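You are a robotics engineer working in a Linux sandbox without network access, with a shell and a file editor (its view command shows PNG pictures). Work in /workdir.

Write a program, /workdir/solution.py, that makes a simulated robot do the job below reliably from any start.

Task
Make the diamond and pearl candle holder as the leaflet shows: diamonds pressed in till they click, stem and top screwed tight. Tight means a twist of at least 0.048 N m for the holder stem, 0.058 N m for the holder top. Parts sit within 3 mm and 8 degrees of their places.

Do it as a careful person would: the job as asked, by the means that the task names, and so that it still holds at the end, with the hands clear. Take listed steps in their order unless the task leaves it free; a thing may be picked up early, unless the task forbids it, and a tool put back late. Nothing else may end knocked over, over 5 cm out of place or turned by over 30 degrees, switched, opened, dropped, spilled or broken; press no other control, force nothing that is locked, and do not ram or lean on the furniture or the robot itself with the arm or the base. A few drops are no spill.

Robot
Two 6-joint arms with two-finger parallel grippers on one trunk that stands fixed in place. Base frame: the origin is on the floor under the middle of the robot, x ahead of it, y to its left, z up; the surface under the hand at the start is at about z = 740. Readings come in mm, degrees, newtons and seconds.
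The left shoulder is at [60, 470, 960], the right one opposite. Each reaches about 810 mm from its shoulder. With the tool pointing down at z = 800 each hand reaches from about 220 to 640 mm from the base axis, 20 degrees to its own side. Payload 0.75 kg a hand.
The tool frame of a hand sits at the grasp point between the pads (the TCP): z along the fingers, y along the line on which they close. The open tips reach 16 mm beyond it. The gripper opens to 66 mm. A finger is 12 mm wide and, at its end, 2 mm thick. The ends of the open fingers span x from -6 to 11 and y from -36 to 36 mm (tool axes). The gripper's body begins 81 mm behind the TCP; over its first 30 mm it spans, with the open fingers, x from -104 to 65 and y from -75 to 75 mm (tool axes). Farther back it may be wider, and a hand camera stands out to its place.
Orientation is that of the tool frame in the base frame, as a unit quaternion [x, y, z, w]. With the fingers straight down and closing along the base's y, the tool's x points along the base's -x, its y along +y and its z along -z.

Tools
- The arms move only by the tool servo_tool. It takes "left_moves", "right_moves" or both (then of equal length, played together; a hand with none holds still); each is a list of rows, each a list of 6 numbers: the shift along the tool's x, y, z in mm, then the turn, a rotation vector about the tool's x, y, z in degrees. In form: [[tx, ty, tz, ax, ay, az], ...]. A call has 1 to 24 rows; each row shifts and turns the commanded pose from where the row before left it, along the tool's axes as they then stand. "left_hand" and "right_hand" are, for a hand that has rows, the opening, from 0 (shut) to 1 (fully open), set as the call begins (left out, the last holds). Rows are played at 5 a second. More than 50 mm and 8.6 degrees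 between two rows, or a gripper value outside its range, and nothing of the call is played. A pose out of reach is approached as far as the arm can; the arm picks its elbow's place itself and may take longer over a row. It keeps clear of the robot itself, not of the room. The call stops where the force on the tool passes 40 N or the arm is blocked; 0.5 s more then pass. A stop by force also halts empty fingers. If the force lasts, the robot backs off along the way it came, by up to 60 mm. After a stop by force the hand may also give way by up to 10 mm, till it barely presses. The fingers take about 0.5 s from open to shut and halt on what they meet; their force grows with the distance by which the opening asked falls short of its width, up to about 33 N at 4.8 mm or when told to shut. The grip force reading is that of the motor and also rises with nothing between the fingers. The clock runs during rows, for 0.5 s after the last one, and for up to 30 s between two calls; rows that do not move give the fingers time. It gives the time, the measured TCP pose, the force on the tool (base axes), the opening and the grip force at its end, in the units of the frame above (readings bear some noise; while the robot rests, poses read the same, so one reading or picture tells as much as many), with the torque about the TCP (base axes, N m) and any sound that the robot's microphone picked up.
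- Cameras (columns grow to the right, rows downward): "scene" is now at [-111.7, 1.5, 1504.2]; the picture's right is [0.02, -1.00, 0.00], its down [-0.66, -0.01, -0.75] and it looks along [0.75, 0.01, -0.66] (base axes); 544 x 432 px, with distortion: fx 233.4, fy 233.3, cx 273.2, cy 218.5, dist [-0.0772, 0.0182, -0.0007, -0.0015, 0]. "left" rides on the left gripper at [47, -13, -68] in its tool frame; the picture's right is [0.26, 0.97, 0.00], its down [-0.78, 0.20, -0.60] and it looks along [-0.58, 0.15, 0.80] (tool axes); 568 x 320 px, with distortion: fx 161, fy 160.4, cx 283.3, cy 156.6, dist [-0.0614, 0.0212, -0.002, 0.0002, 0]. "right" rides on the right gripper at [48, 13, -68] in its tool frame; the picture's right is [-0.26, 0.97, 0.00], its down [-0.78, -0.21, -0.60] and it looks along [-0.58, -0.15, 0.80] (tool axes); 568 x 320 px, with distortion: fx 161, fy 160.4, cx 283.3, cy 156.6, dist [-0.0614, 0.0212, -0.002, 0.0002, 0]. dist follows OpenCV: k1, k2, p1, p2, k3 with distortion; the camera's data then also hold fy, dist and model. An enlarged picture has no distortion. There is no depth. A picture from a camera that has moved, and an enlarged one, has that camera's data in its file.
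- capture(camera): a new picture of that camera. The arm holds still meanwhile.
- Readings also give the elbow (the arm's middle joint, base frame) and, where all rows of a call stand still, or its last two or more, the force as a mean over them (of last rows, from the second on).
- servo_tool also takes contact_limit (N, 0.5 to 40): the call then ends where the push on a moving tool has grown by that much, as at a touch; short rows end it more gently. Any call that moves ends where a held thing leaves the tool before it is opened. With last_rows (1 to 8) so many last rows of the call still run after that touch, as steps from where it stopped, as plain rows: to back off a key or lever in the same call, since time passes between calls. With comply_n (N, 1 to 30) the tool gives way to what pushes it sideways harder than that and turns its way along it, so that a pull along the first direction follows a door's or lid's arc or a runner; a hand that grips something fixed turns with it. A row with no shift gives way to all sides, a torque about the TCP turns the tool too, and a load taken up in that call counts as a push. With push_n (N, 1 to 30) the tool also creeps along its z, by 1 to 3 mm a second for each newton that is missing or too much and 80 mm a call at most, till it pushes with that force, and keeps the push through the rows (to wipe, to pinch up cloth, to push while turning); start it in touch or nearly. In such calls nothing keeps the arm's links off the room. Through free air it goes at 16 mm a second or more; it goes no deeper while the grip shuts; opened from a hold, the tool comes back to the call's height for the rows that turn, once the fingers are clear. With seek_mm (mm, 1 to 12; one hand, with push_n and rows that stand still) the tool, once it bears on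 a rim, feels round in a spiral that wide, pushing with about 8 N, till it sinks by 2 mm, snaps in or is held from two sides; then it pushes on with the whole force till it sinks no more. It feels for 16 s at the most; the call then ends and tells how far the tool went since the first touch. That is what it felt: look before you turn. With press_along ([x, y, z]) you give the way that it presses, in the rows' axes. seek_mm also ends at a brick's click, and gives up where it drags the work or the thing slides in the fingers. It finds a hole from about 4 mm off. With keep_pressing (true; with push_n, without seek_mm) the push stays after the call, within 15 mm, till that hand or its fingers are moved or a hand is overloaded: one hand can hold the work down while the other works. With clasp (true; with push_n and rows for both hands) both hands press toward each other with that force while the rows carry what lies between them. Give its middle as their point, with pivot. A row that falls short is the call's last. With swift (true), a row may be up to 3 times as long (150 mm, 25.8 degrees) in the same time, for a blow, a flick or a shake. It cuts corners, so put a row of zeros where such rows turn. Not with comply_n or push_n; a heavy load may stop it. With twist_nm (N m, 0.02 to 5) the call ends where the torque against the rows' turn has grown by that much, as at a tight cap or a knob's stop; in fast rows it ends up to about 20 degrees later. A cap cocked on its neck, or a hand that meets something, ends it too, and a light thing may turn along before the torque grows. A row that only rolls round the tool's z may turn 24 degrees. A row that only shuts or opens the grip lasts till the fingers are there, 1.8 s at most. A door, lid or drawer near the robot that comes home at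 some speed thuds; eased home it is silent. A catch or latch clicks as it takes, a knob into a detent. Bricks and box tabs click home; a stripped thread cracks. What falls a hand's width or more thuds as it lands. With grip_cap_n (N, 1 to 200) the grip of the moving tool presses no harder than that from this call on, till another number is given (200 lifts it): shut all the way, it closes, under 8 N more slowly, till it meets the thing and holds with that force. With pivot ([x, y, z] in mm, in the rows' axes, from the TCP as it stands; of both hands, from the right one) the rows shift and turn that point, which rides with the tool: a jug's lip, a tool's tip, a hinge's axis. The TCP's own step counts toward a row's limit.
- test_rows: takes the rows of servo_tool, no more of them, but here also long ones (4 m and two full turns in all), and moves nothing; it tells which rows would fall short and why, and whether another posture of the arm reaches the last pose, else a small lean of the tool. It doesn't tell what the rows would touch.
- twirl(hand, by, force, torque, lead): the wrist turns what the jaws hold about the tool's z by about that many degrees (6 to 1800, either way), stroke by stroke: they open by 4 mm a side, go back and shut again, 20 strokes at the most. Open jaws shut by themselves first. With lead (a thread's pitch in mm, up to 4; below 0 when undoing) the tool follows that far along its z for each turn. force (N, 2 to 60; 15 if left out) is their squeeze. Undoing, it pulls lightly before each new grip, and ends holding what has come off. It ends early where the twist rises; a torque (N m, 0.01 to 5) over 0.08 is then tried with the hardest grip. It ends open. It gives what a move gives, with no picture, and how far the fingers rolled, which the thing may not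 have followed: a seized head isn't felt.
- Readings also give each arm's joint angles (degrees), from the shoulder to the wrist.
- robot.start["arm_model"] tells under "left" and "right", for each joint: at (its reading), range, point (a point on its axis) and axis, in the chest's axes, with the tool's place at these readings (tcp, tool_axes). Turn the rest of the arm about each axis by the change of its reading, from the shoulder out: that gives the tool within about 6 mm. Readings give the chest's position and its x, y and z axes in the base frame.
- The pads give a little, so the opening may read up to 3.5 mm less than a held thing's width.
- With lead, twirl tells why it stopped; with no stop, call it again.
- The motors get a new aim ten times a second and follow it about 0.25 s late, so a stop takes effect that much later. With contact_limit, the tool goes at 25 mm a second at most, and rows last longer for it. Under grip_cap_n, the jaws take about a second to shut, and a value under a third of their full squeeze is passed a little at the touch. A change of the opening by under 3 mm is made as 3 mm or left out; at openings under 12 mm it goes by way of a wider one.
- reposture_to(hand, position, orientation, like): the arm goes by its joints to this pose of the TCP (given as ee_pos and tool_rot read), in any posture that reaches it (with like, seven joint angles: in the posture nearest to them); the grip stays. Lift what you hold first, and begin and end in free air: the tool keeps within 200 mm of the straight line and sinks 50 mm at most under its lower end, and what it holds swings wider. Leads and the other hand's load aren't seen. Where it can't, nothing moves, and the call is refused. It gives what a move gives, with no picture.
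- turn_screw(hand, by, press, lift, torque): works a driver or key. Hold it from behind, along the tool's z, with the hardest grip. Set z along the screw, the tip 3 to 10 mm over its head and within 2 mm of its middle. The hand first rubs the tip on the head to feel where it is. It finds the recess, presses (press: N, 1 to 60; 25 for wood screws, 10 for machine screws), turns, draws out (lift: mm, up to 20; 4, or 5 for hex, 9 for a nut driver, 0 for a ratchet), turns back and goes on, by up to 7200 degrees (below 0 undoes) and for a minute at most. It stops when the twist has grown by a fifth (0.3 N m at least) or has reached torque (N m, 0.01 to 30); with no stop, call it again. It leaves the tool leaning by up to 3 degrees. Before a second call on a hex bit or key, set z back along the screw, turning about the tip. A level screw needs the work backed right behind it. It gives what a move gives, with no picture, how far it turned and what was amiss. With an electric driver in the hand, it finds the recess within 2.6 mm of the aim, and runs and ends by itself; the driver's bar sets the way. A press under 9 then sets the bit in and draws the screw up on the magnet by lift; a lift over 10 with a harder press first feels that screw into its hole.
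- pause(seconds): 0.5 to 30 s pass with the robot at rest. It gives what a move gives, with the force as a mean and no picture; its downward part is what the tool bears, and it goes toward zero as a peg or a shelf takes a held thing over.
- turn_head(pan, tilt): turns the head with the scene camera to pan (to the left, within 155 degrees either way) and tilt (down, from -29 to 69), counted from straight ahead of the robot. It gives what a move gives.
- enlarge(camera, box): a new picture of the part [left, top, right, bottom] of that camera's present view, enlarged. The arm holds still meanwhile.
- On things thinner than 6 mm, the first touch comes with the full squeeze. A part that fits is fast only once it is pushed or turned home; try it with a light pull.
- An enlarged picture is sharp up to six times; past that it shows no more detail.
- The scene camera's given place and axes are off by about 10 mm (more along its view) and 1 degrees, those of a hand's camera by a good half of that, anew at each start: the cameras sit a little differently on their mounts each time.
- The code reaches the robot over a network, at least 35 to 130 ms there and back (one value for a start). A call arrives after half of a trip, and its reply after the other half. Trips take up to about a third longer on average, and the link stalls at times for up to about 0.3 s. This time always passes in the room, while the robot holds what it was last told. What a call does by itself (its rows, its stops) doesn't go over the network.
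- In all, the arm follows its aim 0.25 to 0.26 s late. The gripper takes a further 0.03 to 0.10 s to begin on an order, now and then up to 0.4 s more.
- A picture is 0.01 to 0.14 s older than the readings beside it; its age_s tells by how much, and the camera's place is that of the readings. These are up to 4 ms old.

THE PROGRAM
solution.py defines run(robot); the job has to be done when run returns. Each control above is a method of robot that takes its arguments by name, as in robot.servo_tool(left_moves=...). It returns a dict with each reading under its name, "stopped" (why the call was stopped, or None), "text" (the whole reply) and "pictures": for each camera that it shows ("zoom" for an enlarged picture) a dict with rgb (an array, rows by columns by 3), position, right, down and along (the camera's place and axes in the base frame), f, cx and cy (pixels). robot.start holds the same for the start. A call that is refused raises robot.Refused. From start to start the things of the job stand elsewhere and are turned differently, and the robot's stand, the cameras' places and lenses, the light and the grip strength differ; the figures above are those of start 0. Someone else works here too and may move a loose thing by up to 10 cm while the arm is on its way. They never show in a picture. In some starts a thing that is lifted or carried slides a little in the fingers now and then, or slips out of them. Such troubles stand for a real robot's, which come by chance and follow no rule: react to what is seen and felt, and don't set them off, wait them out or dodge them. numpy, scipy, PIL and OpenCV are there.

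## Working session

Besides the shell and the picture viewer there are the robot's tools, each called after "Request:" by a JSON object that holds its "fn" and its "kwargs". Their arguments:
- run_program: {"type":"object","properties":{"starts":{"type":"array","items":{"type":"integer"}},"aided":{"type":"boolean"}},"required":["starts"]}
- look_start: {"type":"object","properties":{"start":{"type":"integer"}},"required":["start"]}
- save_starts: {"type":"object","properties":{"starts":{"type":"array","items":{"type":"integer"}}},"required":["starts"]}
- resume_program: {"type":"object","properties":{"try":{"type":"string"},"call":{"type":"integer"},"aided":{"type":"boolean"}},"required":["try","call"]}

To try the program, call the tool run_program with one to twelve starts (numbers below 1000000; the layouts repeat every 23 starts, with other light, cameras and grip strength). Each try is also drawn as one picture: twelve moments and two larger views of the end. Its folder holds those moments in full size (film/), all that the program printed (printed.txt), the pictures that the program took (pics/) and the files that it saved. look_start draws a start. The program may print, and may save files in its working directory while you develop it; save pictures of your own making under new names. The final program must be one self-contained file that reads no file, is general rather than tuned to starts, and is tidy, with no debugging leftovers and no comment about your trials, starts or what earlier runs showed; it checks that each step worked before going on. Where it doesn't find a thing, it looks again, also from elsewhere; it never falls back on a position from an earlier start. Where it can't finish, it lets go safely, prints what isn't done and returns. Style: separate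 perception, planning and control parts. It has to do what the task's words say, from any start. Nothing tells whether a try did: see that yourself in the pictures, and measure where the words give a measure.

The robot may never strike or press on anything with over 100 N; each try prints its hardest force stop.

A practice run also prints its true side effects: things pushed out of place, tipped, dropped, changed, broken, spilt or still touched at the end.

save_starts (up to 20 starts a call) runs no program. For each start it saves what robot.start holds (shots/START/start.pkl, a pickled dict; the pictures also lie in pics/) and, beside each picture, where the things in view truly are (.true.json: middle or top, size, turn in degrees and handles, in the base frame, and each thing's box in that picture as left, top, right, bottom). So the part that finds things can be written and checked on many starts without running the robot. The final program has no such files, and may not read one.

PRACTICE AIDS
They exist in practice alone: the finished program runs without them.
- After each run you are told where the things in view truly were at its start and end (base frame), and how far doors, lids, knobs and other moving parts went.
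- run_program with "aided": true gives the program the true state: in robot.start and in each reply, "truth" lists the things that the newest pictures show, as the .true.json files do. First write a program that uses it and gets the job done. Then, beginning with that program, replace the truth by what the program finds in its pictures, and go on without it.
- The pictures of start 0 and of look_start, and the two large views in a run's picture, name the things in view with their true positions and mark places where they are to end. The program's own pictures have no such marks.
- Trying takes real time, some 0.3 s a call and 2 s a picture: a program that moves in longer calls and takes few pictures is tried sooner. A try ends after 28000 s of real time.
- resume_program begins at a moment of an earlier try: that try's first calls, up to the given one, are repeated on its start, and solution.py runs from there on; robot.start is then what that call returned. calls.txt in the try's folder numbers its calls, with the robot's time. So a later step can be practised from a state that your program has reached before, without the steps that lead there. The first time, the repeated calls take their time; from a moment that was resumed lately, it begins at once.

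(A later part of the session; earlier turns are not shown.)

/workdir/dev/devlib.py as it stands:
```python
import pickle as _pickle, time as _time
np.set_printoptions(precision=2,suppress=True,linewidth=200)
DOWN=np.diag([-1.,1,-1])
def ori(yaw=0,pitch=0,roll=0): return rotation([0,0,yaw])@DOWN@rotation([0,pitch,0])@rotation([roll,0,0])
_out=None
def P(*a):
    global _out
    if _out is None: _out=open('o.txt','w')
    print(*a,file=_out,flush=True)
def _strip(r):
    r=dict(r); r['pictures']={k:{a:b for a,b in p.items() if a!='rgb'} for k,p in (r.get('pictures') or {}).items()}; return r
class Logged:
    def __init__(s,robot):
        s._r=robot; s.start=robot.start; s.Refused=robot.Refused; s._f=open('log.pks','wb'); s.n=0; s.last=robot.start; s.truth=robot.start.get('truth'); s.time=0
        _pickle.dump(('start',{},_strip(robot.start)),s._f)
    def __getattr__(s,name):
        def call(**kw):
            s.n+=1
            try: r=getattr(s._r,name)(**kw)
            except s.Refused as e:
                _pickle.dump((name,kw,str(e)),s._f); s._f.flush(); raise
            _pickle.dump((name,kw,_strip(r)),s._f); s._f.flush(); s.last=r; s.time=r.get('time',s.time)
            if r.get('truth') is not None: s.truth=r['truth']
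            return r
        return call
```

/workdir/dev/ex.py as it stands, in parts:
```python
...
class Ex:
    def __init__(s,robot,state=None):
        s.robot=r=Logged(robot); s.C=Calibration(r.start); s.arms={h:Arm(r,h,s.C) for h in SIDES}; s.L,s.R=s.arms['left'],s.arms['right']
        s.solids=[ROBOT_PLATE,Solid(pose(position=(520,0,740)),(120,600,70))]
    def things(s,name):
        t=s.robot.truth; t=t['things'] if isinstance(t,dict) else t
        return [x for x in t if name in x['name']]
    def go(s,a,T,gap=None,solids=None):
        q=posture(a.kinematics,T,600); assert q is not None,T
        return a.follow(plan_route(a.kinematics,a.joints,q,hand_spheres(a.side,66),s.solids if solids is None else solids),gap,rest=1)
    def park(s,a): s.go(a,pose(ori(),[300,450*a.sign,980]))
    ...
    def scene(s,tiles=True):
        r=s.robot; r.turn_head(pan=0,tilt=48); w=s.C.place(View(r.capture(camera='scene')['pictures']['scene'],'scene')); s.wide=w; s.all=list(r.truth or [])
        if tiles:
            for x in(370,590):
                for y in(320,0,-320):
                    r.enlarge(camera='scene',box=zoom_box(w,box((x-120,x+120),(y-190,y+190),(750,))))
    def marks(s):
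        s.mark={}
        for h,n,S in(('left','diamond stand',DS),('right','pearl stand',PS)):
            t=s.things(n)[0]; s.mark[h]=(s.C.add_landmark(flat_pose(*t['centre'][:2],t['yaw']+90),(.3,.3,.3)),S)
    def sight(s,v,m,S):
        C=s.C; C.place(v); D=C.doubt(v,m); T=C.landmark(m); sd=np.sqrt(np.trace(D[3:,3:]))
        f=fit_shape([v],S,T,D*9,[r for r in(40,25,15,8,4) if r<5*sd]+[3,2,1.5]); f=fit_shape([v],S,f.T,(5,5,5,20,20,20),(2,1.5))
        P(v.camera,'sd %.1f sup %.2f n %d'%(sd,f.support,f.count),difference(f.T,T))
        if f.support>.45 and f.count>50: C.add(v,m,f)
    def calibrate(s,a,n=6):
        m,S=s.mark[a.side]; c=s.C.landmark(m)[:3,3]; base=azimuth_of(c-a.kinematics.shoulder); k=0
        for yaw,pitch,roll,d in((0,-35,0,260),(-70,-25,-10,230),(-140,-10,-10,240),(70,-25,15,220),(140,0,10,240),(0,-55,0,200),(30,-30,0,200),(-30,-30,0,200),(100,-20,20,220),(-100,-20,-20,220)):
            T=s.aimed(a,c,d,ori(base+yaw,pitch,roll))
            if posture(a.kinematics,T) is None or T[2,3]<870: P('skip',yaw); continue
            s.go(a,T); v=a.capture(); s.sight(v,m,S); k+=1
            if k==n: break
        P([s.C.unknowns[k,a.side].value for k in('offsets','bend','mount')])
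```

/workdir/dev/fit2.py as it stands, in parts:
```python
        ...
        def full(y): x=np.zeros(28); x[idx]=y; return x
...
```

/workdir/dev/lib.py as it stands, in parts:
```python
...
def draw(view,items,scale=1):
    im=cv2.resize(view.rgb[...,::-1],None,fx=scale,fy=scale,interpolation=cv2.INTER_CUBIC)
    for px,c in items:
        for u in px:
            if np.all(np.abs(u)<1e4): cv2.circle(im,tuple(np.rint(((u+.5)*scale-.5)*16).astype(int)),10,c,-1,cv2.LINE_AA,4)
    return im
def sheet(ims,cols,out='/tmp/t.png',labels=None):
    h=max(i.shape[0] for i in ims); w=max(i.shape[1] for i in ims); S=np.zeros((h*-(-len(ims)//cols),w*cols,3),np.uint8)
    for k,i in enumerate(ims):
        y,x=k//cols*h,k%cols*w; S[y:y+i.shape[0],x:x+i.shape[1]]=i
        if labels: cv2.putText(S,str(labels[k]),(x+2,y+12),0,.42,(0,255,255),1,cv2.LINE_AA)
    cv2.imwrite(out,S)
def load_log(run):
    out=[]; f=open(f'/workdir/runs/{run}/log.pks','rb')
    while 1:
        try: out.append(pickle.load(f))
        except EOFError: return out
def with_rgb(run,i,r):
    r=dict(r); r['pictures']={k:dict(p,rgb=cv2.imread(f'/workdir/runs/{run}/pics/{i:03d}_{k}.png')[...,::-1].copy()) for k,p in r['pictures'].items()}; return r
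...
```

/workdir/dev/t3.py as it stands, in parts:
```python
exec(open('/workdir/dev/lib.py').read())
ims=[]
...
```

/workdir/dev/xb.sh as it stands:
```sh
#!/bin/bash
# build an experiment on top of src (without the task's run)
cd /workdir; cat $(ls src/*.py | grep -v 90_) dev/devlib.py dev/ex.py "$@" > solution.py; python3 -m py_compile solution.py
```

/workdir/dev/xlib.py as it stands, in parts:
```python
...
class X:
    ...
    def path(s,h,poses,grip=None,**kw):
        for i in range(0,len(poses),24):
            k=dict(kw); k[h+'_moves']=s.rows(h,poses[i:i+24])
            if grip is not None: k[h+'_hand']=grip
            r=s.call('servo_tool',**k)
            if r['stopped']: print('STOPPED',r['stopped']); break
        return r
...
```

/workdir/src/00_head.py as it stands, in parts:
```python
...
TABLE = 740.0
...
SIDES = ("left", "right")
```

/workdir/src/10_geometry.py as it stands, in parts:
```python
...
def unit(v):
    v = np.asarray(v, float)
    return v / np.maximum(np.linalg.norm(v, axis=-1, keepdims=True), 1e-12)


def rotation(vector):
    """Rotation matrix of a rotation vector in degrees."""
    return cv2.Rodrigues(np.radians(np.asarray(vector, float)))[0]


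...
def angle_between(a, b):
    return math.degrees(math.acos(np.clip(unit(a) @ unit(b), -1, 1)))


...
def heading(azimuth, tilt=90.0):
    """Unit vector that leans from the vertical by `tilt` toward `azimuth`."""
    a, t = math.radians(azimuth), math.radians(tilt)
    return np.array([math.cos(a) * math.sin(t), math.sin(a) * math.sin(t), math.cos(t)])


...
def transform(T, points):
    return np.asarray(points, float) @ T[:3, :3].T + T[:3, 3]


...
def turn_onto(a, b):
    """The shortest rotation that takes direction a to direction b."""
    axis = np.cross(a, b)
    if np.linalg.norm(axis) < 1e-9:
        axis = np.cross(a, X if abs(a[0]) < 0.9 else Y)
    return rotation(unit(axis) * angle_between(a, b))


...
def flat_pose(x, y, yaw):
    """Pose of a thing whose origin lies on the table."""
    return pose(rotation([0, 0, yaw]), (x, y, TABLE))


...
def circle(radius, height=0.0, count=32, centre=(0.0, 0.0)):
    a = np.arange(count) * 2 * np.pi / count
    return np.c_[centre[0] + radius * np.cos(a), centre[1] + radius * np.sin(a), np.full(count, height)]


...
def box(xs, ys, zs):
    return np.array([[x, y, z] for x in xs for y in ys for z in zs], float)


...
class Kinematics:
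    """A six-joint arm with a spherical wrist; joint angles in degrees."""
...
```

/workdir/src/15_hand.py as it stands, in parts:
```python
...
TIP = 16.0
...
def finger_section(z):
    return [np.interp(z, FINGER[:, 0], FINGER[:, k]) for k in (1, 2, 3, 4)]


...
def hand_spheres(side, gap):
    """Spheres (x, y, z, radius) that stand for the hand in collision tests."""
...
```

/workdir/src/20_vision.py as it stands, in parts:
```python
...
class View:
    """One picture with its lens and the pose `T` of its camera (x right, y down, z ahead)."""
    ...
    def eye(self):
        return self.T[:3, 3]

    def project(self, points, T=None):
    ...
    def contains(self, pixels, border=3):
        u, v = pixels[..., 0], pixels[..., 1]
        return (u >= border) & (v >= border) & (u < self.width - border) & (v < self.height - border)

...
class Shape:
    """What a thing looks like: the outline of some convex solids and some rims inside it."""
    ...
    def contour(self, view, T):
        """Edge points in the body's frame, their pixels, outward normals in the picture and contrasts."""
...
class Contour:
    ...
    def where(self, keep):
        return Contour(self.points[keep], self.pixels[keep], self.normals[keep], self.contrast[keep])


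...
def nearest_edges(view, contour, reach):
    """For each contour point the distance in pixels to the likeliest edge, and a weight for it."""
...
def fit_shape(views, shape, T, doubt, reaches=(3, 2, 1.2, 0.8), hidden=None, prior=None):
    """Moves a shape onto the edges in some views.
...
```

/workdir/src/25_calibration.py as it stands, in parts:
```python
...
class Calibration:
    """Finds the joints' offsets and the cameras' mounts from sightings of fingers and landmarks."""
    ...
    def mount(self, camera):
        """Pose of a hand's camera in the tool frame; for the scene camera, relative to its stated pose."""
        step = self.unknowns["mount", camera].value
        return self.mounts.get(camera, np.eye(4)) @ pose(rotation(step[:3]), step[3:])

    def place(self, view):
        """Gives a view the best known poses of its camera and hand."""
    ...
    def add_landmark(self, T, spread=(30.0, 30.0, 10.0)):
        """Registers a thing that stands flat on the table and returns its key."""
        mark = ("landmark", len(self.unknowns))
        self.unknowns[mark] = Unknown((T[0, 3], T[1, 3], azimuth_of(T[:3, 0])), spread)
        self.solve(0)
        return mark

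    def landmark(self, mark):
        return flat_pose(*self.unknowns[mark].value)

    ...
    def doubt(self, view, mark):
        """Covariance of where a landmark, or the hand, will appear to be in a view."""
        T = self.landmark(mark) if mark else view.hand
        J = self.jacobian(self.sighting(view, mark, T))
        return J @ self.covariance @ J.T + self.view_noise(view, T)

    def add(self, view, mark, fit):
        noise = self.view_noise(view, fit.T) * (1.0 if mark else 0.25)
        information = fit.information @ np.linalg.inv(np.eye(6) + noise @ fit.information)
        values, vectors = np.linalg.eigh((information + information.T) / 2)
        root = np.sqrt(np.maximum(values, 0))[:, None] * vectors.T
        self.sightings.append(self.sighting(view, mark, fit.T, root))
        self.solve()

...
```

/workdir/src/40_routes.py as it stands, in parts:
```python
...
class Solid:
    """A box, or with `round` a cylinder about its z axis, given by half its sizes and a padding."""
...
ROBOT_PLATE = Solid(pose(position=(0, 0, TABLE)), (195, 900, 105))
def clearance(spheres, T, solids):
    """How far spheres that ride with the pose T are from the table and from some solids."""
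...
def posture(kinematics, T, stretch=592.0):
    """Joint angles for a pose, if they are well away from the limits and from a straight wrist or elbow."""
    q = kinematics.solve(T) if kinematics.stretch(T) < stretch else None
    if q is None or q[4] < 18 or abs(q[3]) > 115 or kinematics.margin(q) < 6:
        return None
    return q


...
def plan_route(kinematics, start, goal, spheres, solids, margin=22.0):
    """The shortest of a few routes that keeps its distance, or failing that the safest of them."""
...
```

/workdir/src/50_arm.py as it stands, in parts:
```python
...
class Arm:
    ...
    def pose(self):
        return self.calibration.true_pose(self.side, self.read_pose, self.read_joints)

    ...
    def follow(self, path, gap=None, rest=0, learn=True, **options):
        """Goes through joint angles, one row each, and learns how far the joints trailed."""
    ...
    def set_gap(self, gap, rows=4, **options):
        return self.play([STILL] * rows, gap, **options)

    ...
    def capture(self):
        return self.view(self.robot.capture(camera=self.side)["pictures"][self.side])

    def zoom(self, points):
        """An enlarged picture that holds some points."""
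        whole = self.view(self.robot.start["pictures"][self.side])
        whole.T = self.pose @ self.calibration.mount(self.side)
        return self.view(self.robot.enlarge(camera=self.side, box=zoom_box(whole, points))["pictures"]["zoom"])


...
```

View /workdir/runs/009_start2/film.png

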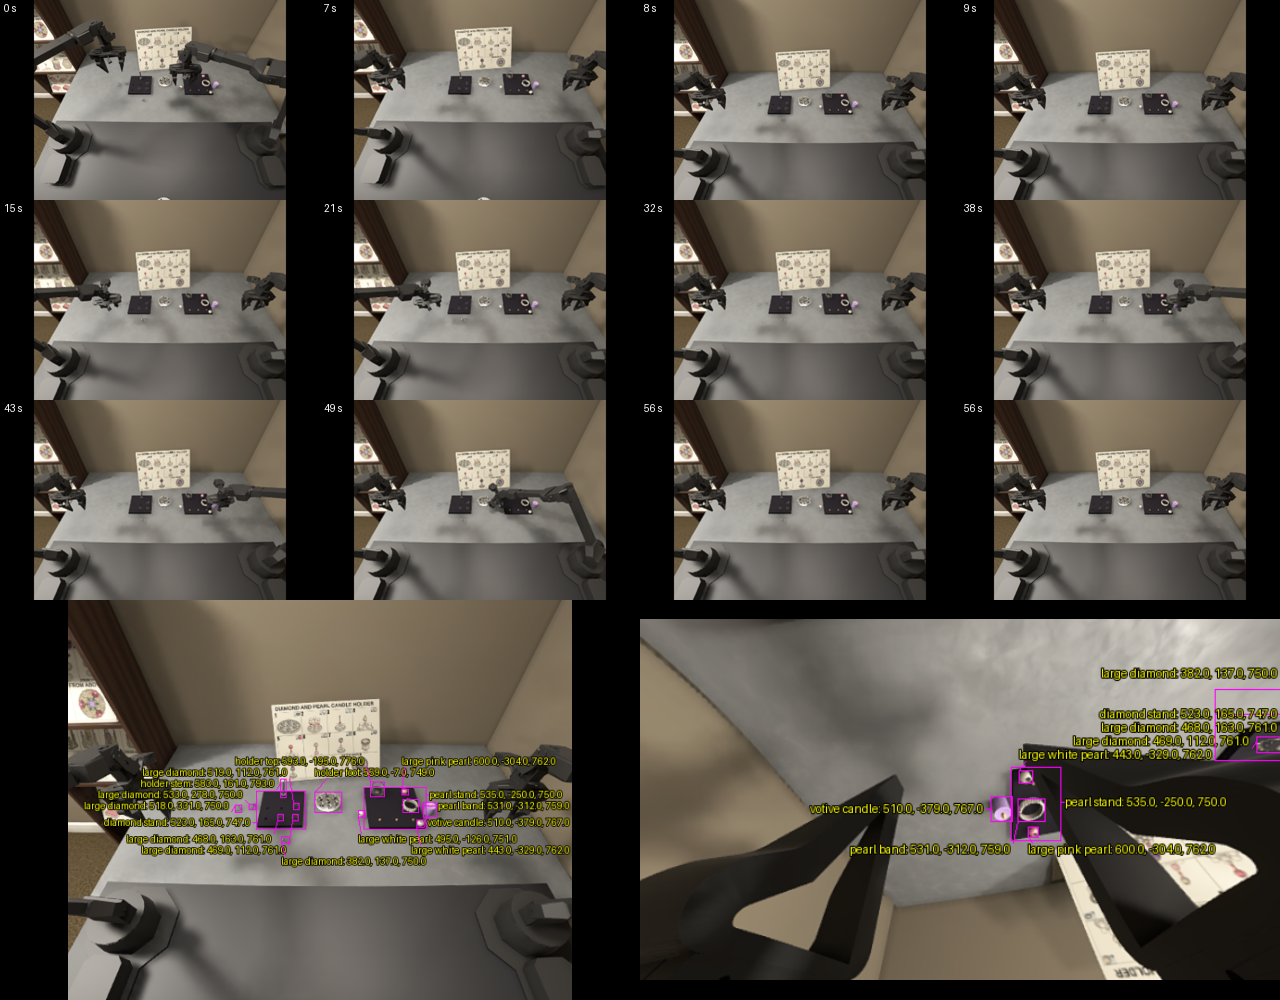

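```bash
cd /workdir; cat >> src/40_routes.py <<'EOF'
def tool_orientations(tilts, step):
    """Orientations with the tool pointing down or leaning by the given angles, in all directions and spins."""
    down = np.diag([-1.0, 1.0, -1.0])
    return [turn_onto(-Z, -heading(lean, tilt)) @ rotation([0, 0, spin]) @ down
            for tilt in tilts for lean in (range(0, 360, 45) if tilt else [0]) for spin in range(0, 360, step)]


VIEW_ORIENTATIONS = tool_orientations((0, 15, 30, 45), 20)


def viewpoints(arm, point, distance, ray, solids, spheres, room=25.0):
    """Postures from which the hand's camera has a point at that distance along a ray of the tool frame.

    Yields the posture and the direction of view, nearest postures first.
    """
    offset = arm.calibration.mount(arm.side)[:3, 3] + unit(ray) * distance
    now, found = arm.joints, []
    for R in VIEW_ORIENTATIONS:
        T = pose(R, point - R @ offset)
        q = posture(arm.kinematics, T) if T[2, 3] > TABLE + TIP + room else None
        if q is not None and clearance(spheres, T, solids) > room:
            found.append((q, R @ unit(ray)))
    return sorted(found, key=lambda item: effort(now, item[0]))


def effort(a, b):
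    """A measure, in degrees, of how far apart two postures are."""
    return float(np.linalg.norm((a - b) * [1.5, 1.5, 1.2, 0.7, 0.7, 0.5]))


EOF
python3 - <<'EOF'
p='/workdir/dev/ex.py'; s=open(p).read()
a=s.index('    def calibrate')
s=s[:a]+'''    def goq(s,a,q,gap=None,solids=None):
        r=a.follow(plan_route(a.kinematics,a.joints,q,hand_spheres(a.side,66),s.solids if solids is None else solids),gap,rest=1)
        if r['stopped']: P('STOP',r['stopped'])
    def diverse(s,a,options,n,metric):
        chosen=[options[0]]
        while len(chosen)<n: chosen.append(max(options,key=lambda o:min(metric(o,c) for c in chosen)))
        out=[chosen.pop(0)]
        while chosen: out.append(chosen.pop(int(np.argmin([effort(out[-1][0],c[0]) for c in chosen]))))
        return out
    def calibrate(s,a,n=6):
        m,S=s.mark[a.side]; c=s.C.landmark(m)[:3,3]
        o=[v for v in viewpoints(a,c,270,(-.8,0,.6),s.solids,hand_spheres(a.side,66)) if v[1][2]<-.6]
        for q,d in s.diverse(a,o,n,lambda u,v:effort(u[0],v[0])):
            s.goq(a,q); v=a.capture(); s.sight(v,m,S)
        P([s.C.unknowns[k,a.side].value for k in('offsets','bend','mount')])
'''
s=s.replace("t=s.robot.truth; t=t['things'] if isinstance(t,dict) else t\n        return [x for x in t if name in x['name']]","return [x for x in s.robot.truth if name in x['name']] or [x for x in s.robot.start['truth'] if name in x['name']]")
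s=s.replace("Solid(pose(position=(520,0,740)),(120,600,70))","Solid(pose(position=(560,0,740)),(140,600,100)),Solid(pose(position=(760,0,740)),(100,600,400))")
open(p,'w').write(s)
p='/workdir/dev/lib.py'; s=open(p).read()
a=s.index('def with_rgb')
s=s[:a]+'''def full_log(run):
    L=load_log(run); fs=[f for f in sorted(glob.glob(f'/workdir/runs/{run}/pics/*.png'),key=lambda f:int(os.path.basename(f).split('_')[0])) if '/000_' not in f]; k=0
    for i,(n,kw,r) in enumerate(L):
        if isinstance(r,str): continue
        for c,p in r['pictures'].items():
            if i==0: p['file']=f'/workdir/runs/{run}/pics/000_{c}.png'
            elif k<len(fs): p['file']=fs[k]; k+=1
    return L
def with_rgb(r):
    r=dict(r); r['pictures']={k:dict(p,rgb=cv2.imread(p['file'])[...,::-1].copy()) for k,p in r['pictures'].items()}; return r
def run_views(run):
    L=full_log(run); st=with_rgb(L[0][2]); last=st; out=[]
    for i,(n,kw,r) in enumerate(L):
        if isinstance(r,str): continue
        if 'left_ee_pos' in r: last=r
        if n in('capture','enlarge'):
            h=kw['camera']; p=list(with_rgb(r)['pictures'].values())[0]
            v=View(p,h) if h=='scene' else View(p,h,np.array(last[h+'_ee_pos']),np.array(last[h+'_joint angles'])[Kinematics.JOINTS],last[h+'_finger_gap'])
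            v.i=i; v.zoomed=n=='enlarge'; v.truth=r.get('truth'); v.file=p['file']; out.append(v)
    return st,out
'''
open(p,'w').write(s)
EOF
cat > dev/e6.py <<'EOF'
def run(robot):
    x=Ex(robot); r=x.robot
    for a in(x.L,x.R): x.park(a)
    x.scene(False); x.marks(); foot=np.array(x.things('foot')[0]['centre'])
    x.scene()
    for a in(x.L,x.R):
        x.calibrate(a,7)
        x.go(a,pose(ori(0,20),[400,a.sign*300,900]))
        for g in(66,44,22,5):
            a.set_gap(g,5); a.zoom(transform(a.pose,box((0,),(-g/2-22,g/2+22),(-25,20))))
        a.set_gap(66)
        sol=[ROBOT_PLATE,x.solids[2]]+[Solid(pose(position=t['centre']),(30,30,45),True) for t in x.all if 'top' in t['name'] or 'stem' in t['name'] or 'candle' in t['name']]+[Solid(pose(position=(520,0,740)),(120,600,35))]
        o=viewpoints(a,foot,170,(-.72,0,.69),sol,hand_spheres(a.side,66),20)
        for q,d in x.diverse(a,o,4,lambda u,v:angle_between(u[1],v[1])) if o else []:
            x.goq(a,q,solids=sol); a.zoom(circle(56,750,8,foot[:2]))
        x.park(a)
    P(r.time)
EOF
dev/xb.sh dev/e6.py
```

```text
(no output)
```

Request:
{"fn": "run_program", "kwargs": {"starts": [2,3,7], "aided": true}}

```text
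start 2: the program ran to its end; ended at 134 s after 87 calls; force stops 0; side effects: none; picture: runs/010_start2/film.png
truly, at the start (base frame, mm): holder foot middle [556.0, -10.0, 749.0], turned 133.0 degrees; large white pearl middle [495.0, -126.0, 751.0], turned 15.0 degrees; large pink pearl middle [600.0, -304.0, 762.0], turned 150.0 degrees; large white pearl middle [443.0, -329.0, 762.0], turned -2.0 degrees; pearl band middle [531.0, -312.0, 759.0], turned 88.0 degrees; votive candle middle [510.0, -379.0, 767.0], turned -112.0 degrees; large diamond middle [518.0, 331.0, 750.0], turned 153.0 degrees; large diamond middle [465.0, 170.0, 761.0], turned -90.0 degrees; large diamond middle [465.0, 118.0, 761.0], turned -90.0 degrees; large diamond middle [533.0, 278.0, 750.0], turned -50.0 degrees; large diamond middle [382.0, 137.0, 750.0], turned 90.0 degrees; large diamond middle [515.0, 118.0, 761.0], turned -90.0 degrees; holder stem middle [575.0, 170.0, 793.0], turned -90.0 degrees; holder top middle [593.0, -195.0, 776.0], turned -90.0 degrees; pearl stand middle [535.0, -250.0, 750.0], turned -90.0 degrees; diamond stand middle [520.0, 170.0, 747.0], turned -90.0 degrees
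truly, at the end (base frame, mm): holder foot middle [556.0, -10.0, 749.0], turned 133.0 degrees; large white pearl middle [495.0, -126.0, 751.0], turned 15.0 degrees; large pink pearl middle [600.0, -304.0, 762.0], turned 150.0 degrees; large white pearl middle [443.0, -329.0, 762.0], turned -2.0 degrees; pearl band middle [531.0, -312.0, 759.0], turned 88.0 degrees; votive candle middle [510.0, -379.0, 767.0], turned -112.0 degrees; large diamond middle [518.0, 331.0, 750.0], turned 153.0 degrees; large diamond middle [465.0, 170.0, 761.0], turned -90.0 degrees; large diamond middle [465.0, 118.0, 761.0], turned -90.0 degrees; large diamond middle [533.0, 278.0, 750.0], turned -50.0 degrees; large diamond middle [382.0, 137.0, 750.0], turned 90.0 degrees; large diamond middle [515.0, 118.0, 761.0], turned -90.0 degrees; holder stem middle [575.0, 170.0, 793.0], turned -90.0 degrees; holder top middle [593.0, -195.0, 776.0], turned -90.0 degrees; pearl stand middle [535.0, -250.0, 750.0], turned -90.0 degrees; diamond stand middle [520.0, 170.0, 747.0], turned -90.0 degrees

start 3: the program ran to its end; ended at 136 s after 87 calls; force stops 0; side effects: none; picture: runs/010_start3/film.png
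truly, at the start (base frame, mm): holder foot middle [469.0, -4.0, 749.0], turned -172.0 degrees; large white pearl middle [493.0, -123.0, 762.0], turned -108.0 degrees; large pink pearl middle [587.0, -206.0, 762.0], turned -138.0 degrees; large white pearl middle [483.0, -356.0, 750.0], turned 44.0 degrees; pearl band middle [584.0, -313.0, 755.0], turned 134.0 degrees; votive candle middle [506.0, -267.0, 779.0], turned 104.0 degrees; large diamond middle [599.0, 356.0, 749.0], turned -87.0 degrees; large diamond middle [465.0, 220.0, 761.0], turned -90.0 degrees; large diamond middle [465.0, 168.0, 761.0], turned -90.0 degrees; large diamond middle [457.0, 335.0, 749.0], turned 53.0 degrees; large diamond middle [626.0, 168.0, 753.0], turned -34.0 degrees; large diamond middle [515.0, 168.0, 761.0], turned -90.0 degrees; holder stem middle [575.0, 220.0, 793.0], turned -90.0 degrees; holder top middle [520.0, 107.0, 764.0], turned -113.0 degrees; pearl stand middle [535.0, -203.0, 750.0], turned -85.0 degrees; diamond stand middle [520.0, 220.0, 747.0], turned -90.0 degrees
truly, at the end (base frame, mm): holder foot middle [469.0, -4.0, 749.0], turned -172.0 degrees; large white pearl middle [493.0, -123.0, 762.0], turned -108.0 degrees; large pink pearl middle [587.0, -206.0, 762.0], turned -138.0 degrees; large white pearl middle [483.0, -356.0, 750.0], turned 44.0 degrees; pearl band middle [584.0, -313.0, 755.0], turned 134.0 degrees; votive candle middle [506.0, -267.0, 779.0], turned 104.0 degrees; large diamond middle [599.0, 356.0, 749.0], turned -87.0 degrees; large diamond middle [465.0, 220.0, 761.0], turned -90.0 degrees; large diamond middle [465.0, 168.0, 761.0], turned -90.0 degrees; large diamond middle [457.0, 335.0, 749.0], turned 53.0 degrees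; large diamond middle [626.0, 168.0, 753.0], turned -34.0 degrees; large diamond middle [515.0, 168.0, 761.0], turned -90.0 degrees; holder stem middle [575.0, 220.0, 793.0], turned -90.0 degrees; holder top middle [520.0, 107.0, 764.0], turned -113.0 degrees; diamond stand middle [520.0, 220.0, 747.0], turned -90.0 degrees; pearl stand middle [535.0, -203.0, 750.0], turned -85.0 degrees

start 7: the program ran to its end; ended at 132 s after 86 calls; force stops 0; side effects: none; picture: runs/010_start7/film.png
truly, at the start (base frame, mm): holder foot middle [504.0, -50.0, 749.0], turned -90.0 degrees; large white pearl middle [465.0, -158.0, 762.0], turned 127.0 degrees; large pink pearl middle [520.0, -259.0, 762.0], turned 60.0 degrees; large white pearl middle [452.0, -254.0, 762.0], turned 163.0 degrees; pearl band middle [604.0, -348.0, 759.0], turned -104.0 degrees; votive candle middle [454.0, -396.0, 758.0], turned -179.0 degrees; large diamond middle [438.0, 306.0, 750.0], turned 150.0 degrees; large diamond middle [410.0, 149.0, 753.0], turned -149.0 degrees; large diamond middle [465.0, 118.0, 761.0], turned -90.0 degrees; large diamond middle [486.0, 312.0, 750.0], turned 67.0 degrees; large diamond middle [515.0, 170.0, 761.0], turned -90.0 degrees; large diamond middle [543.0, 47.0, 750.0], turned 117.0 degrees; holder stem middle [575.0, 170.0, 793.0], turned -90.0 degrees; holder top middle [535.0, -154.0, 776.0], turned 155.0 degrees; diamond stand middle [520.0, 170.0, 747.0], turned -90.0 degrees; pearl stand middle [535.0, -250.0, 750.0], turned -90.0 degrees
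truly, at the end (base frame, mm): holder foot middle [504.0, -50.0, 749.0], turned -90.0 degrees; large white pearl middle [465.0, -158.0, 762.0], turned 127.0 degrees; large pink pearl middle [520.0, -259.0, 762.0], turned 60.0 degrees; large white pearl middle [452.0, -254.0, 762.0], turned 163.0 degrees; pearl band middle [604.0, -348.0, 759.0], turned -104.0 degrees; votive candle middle [454.0, -396.0, 758.0], turned -179.0 degrees; large diamond middle [438.0, 306.0, 750.0], turned 150.0 degrees; large diamond middle [410.0, 149.0, 753.0], turned -149.0 degrees; large diamond middle [465.0, 118.0, 761.0], turned -90.0 degrees; large diamond middle [486.0, 312.0, 750.0], turned 67.0 degrees; large diamond middle [515.0, 170.0, 761.0], turned -90.0 degrees; large diamond middle [543.0, 47.0, 750.0], turned 117.0 degrees; holder stem middle [575.0, 170.0, 793.0], turned -90.0 degrees; holder top middle [535.0, -154.0, 776.0], turned 155.0 degrees; pearl stand middle [535.0, -250.0, 750.0], turned -90.0 degrees; diamond stand middle [520.0, 170.0, 747.0], turned -90.0 degrees
```

```bash
cd /workdir; cat runs/010_start3/o.txt; python3 -c "
exec(open('/workdir/dev/lib.py').read())
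st,vs=run_views('010_start3'); z=[v for v in vs if v.zoomed and v.camera!='scene']; sheet([v.rgb[...,::-1] for v in z],3,labels=[v.i for v in z])"
```

```text
left sd 32.4 sup 0.95 n 127 [ 0.94  0.32 -1.29 -6.59 -5.01  1.44]
left sd 9.1 sup 0.96 n 146 [-0.61 -0.13  0.06  0.32 -2.02  1.49]
left sd 5.7 sup 0.94 n 144 [ 0.12 -0.09  0.05 -0.68 -3.5  -1.7 ]
left sd 1.9 sup 0.96 n 142 [ 0.31  0.08  0.08 -0.33  0.21  0.02]
left sd 1.5 sup 0.96 n 150 [ 0.17  0.4   0.01 -0.05  0.39 -0.83]
left sd 1.0 sup 0.95 n 138 [-0.01  0.05 -0.   -0.65 -0.14 -0.46]
left sd 0.9 sup 0.98 n 165 [ 0.39  0.2  -0.04 -0.18  0.08 -0.01]
[array([-0.36, -0.12,  0.09,  1.07, -0.09, -0.05]), array([ 0.  , -0.01,  0.03,  0.09,  0.12,  0.  ]), array([-0.26, -0.33, -0.32,  0.77,  3.09,  4.67])]
right sd 33.1 sup 0.80 n 156 [  1.29   1.64  -3.34   2.87 -16.18  -4.42]
right sd 8.8 sup 0.81 n 140 [-0.52 -0.07 -0.03 -0.63  2.54 -2.64]
right sd 8.6 sup 0.83 n 146 [-0.02 -1.16 -0.1   0.62  3.87  0.96]
right sd 1.3 sup 0.91 n 140 [-0.36  0.17  0.1   0.38  0.51  0.43]
right sd 1.7 sup 0.85 n 150 [ 0.06  0.   -0.    0.1   0.24  0.22]
right sd 1.1 sup 0.86 n 136 [ 0.1   0.19  0.11 -0.21 -0.28 -0.06]
right sd 0.8 sup 0.94 n 132 [-0.26  0.53  0.1   0.47 -0.14 -0.27]
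[array([ 0.72,  0.34, -0.67, -1.73,  0.49, -1.62]), array([ 0.  , -0.  ,  0.05,  0.14,  0.15,  0.  ]), array([-0.49, -0.03, -0.18,  3.47, -6.08, -2.3 ])]
136.1
```

View /tmp/t.png

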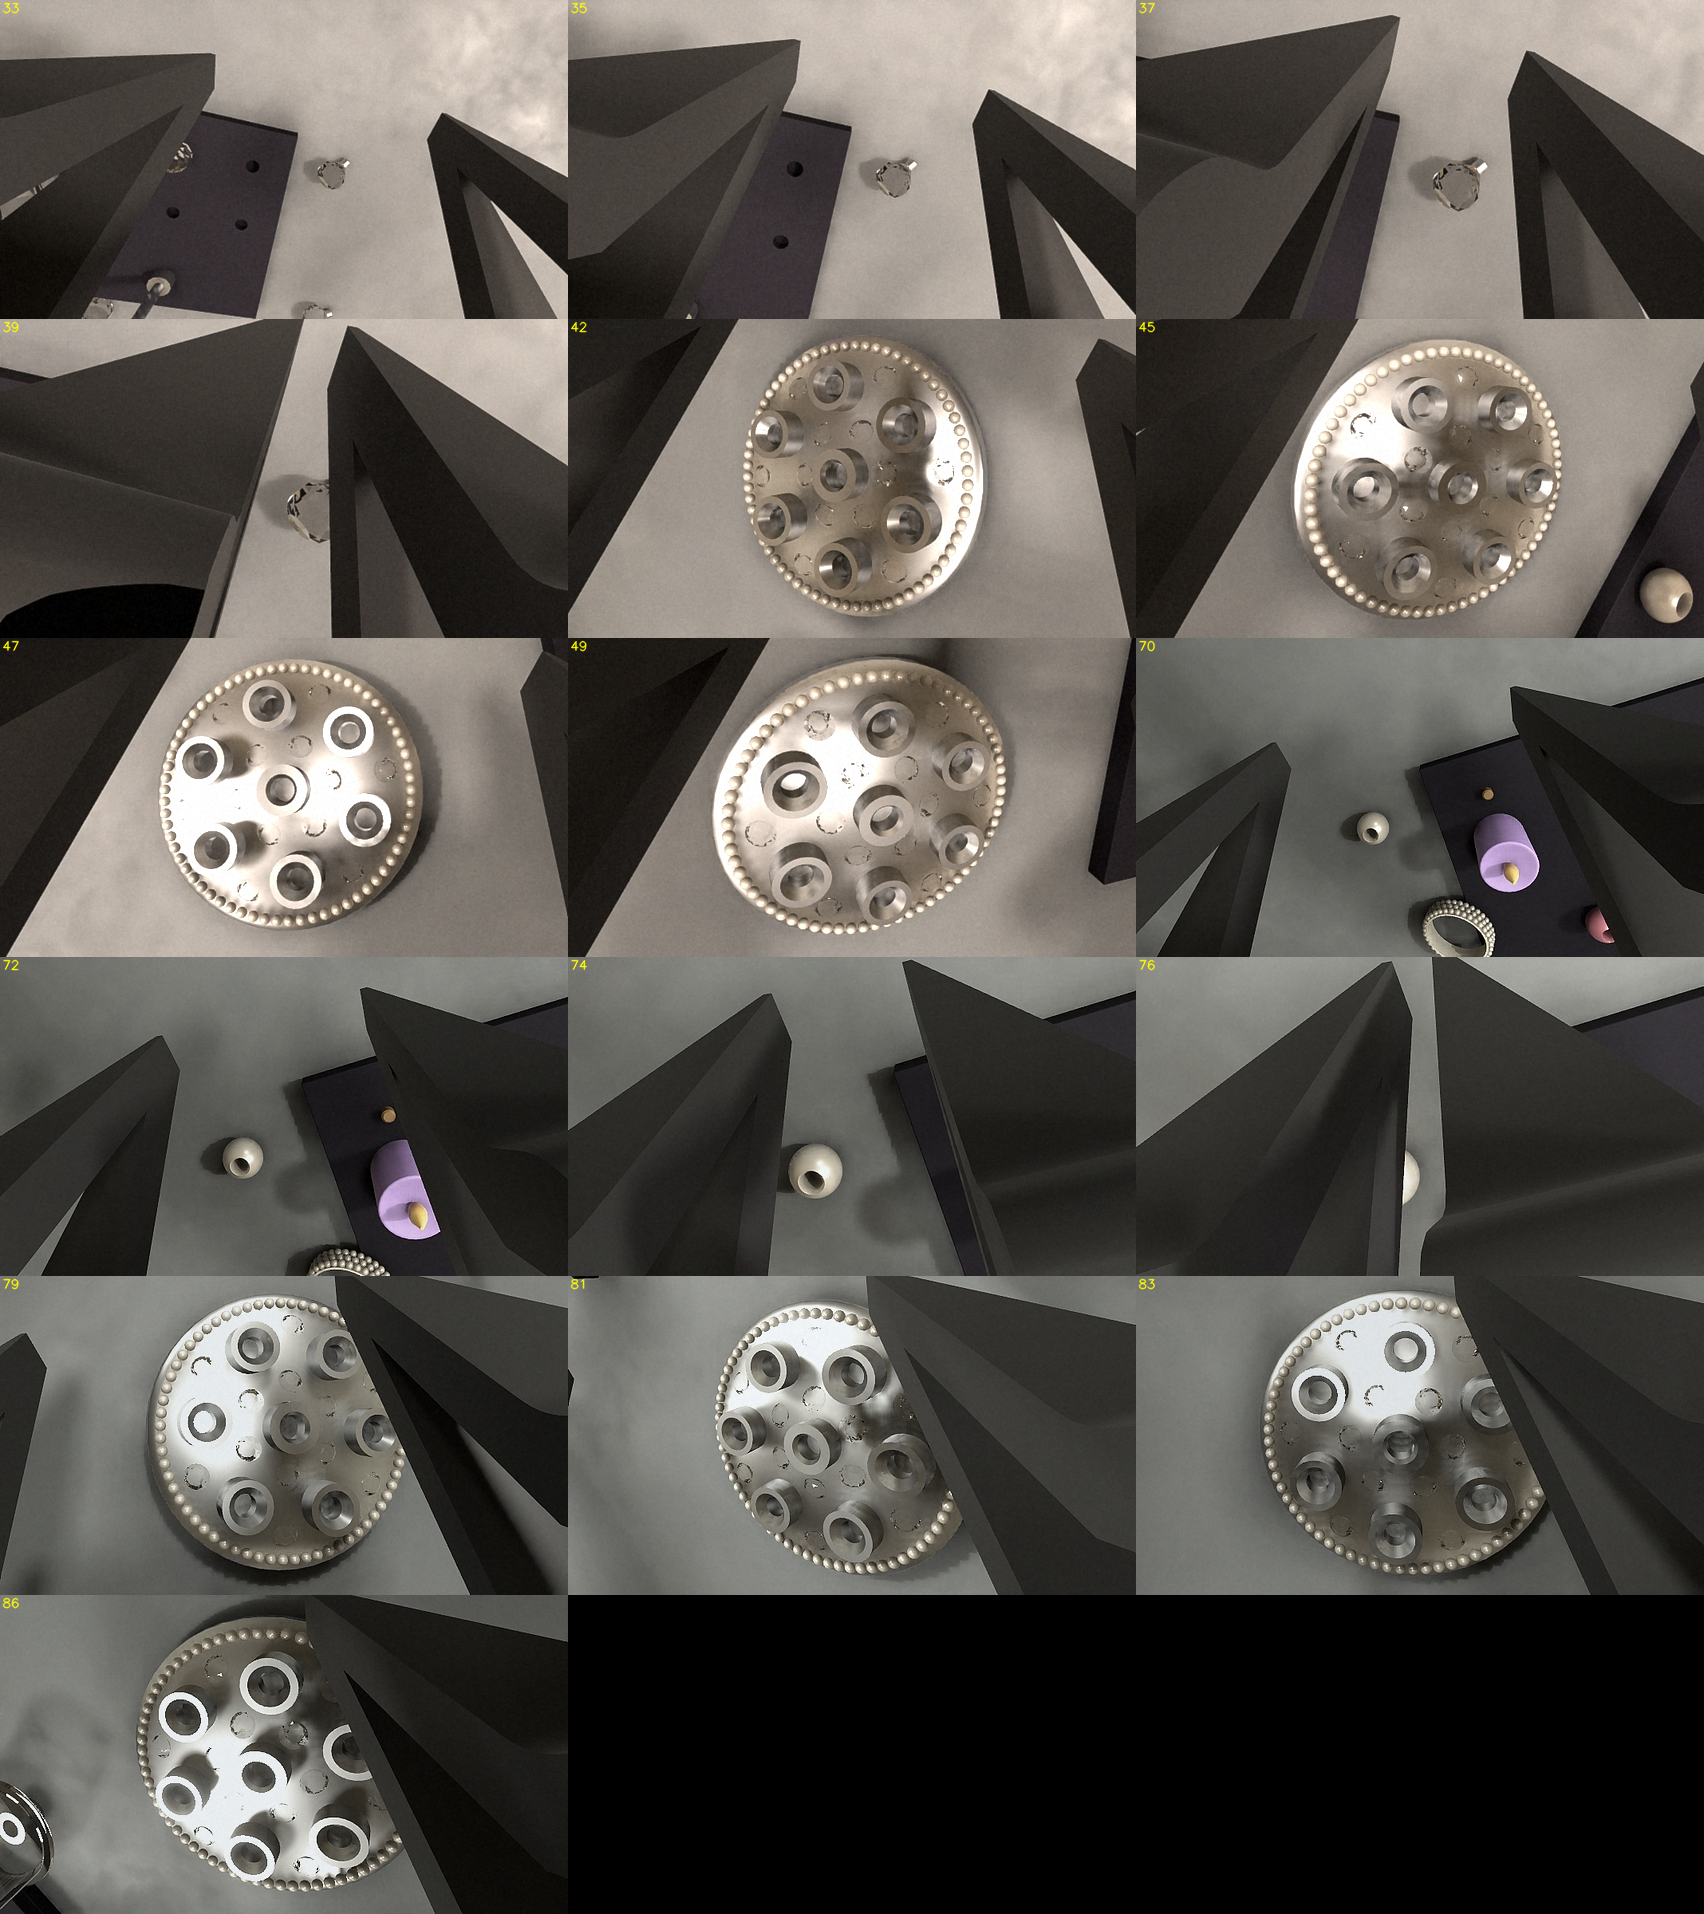

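```bash
cd /workdir; cat >> dev/lib.py <<'EOF'
from scipy.optimize import least_squares
DS=Shape([box((-85,85),(-80,80),(0,15))],contrast=1,spacing=4); PS=Shape([box((-100,100),(-100,100),(0,12))],contrast=1,spacing=4)
def calibrated(run):
    st,vs=run_views(run); C=Calibration(st); tr=[v for v in vs if v.camera=='scene'][0].truth+st['truth']; mk={}
    for h,n,S in(('left','diamond stand',DS),('right','pearl stand',PS)):
        t=[t for t in tr if t['name']==n][0]; m=mk[h]=C.add_landmark(flat_pose(*t['centre'][:2],t['yaw']+90),(.3,.3,.3))
        for v in vs:
            if v.camera==h and not v.zoomed:
                C.place(v); D=C.doubt(v,m); T=C.landmark(m); sd=np.sqrt(np.trace(D[3:,3:]))
                f=fit_shape([v],S,T,D*9,[r for r in(40,25,15,8,4) if r<5*sd]+[3,2,1.5]); f=fit_shape([v],S,f.T,(5,5,5,20,20,20),(2,1.5))
                if f.support>.45 and f.count>50: C.add(v,m,f)
    for v in vs: C.place(v)
    return C,vs,tr,mk
EOF
cat > dev/t4.py <<'EOF'
exec(open('/workdir/dev/lib.py').read())
data=[]; M0={}
for run in('010_start2','010_start3','010_start7'):
    C,vs,tr,mk=calibrated(run)
    for h in SIDES:
        s=C.slots['mount',h]; M0[run,h]=(C.mounts[h],C.unknowns['mount',h].value.copy(),np.linalg.cholesky(np.linalg.inv(C.covariance[s,s])).T)
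        data+=[((run,h),v) for v in [v for v in vs if v.camera==h and v.zoomed][:4]]
keys=list(M0); ZB=-22
lo,hi,i0,o0=finger_section(ZB)
p=np.array([-1.2,-.15,8.9,-.15,8.9,1.2,-1.2,1.2, lo,i0,hi,i0,hi,o0,lo,o0, 16]); x=np.r_[p,np.zeros(36)]; N=17
def verts(p): return np.c_[p[:16].reshape(8,2),[p[16]]*4+[ZB]*4]
def cam(x,k):
    s=M0[k][1]+x[N+6*keys.index(k):][:6]; return M0[k][0]@pose(rotation(s[:3]),s[3:])
for reach in(3,2,1.5,1,1,.7,.7,.5,.4,.4):
    obs=[]; ims=[]
    for k,v in data:
        v.T=cam(x,k); V=verts(x); F=[(V+[0,v.gap/2,0])*[1,s,1] for s in(1,-1)]; c=Shape(F,contrast=1,spacing=.5).contour(v,np.eye(4)); c=c.where(v.contains(c.pixels)&(c.points[:,2]>ZB+4))
        d,w=nearest_edges(v,c,max(2,reach*v.focal[0]/80)); s=np.sign(c.points[:,1]); Q=c.points*np.c_[s*0+1,s,s*0+1]-[0,v.gap/2,0]
        W=np.zeros((len(Q),8)); best=np.full(len(Q),9.)
        for i in range(8):
            for j in range(i):
                e=V[i]-V[j]; t=np.clip((Q-V[j])@e/(e@e),0,1); dd=np.linalg.norm(V[j]+t[:,None]*e-Q,axis=1); m=dd<best; best[m]=dd[m]; W[m]=0; W[m,i]=t[m]; W[m,j]=1-t[m]
        obs.append((k,v,W,s,c.pixels+d[:,None]*c.normals,c.normals,w)); ims.append(draw(v,[(c.pixels[::3],(0,255,0))]))
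    def f(x):
        r=[((v.project((W@verts(x)+[0,v.gap/2,0])*np.c_[s*0+1,s,s*0+1],cam(x,k))-u)*n).sum(1)*w for k,v,W,s,u,n,w in obs]
        return np.r_[np.concatenate(r),np.concatenate([M0[k][2]@x[N+6*i:][:6] for i,k in enumerate(keys)])*1.5,(x[:N]-p)*np.r_[[.5]*16,5]]
    x=least_squares(f,x,loss='soft_l1',f_scale=reach).x
    print(reach,np.median(abs(f(x))))
print(verts(x)); print(x[N:].reshape(6,6)); sheet(ims[:12],3)
for k in keys: print(np.sqrt(np.diag(np.linalg.inv(M0[k][2].T@M0[k][2]))))
EOF
python3 dev/t4.py
```

```text
3 0.2765672294094541
2 0.23188743224479152
1.5 0.21620540040683345
1 0.19976243422722284
1 0.18734621216402517
0.7 0.1809828648244652
0.7 0.18162512474964676
0.5 0.17399712068609607
0.4 0.173026069539993
0.4 0.17245389108586875
[[ -0.78  -0.11  15.74]
 [  9.26  -0.04  15.74]
 [  9.06   1.72  15.74]
 [ -1.2    1.2   15.74]
 [-14.36   3.75 -22.  ]
 [ 15.52   3.79 -22.  ]
 [ 16.66  18.38 -22.  ]
 [-13.76  15.82 -22.  ]]
[[ 0.19 -0.03  0.07 -0.37  0.73  0.33]
 [-0.19  0.01 -0.35 -0.93  0.07 -0.57]
 [-0.    0.12 -0.14 -0.53 -0.49  0.58]
 [ 0.02 -0.04  0.   -0.84  0.11 -0.03]
 [ 0.16 -0.15  0.24  0.32  1.07  1.11]
 [ 0.28  0.74 -0.44 -1.53 -0.66 -1.77]]
[0.13 0.42 0.55 0.79 0.5  0.72]
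[0.11 0.42 0.55 0.72 0.43 0.63]
[0.11 0.42 0.55 0.7  0.42 0.6 ]
[0.12 0.42 0.55 0.79 0.45 0.68]
[0.1  0.41 0.54 0.7  0.38 0.64]
[0.12 0.42 0.56 0.7  0.47 0.7 ]
```

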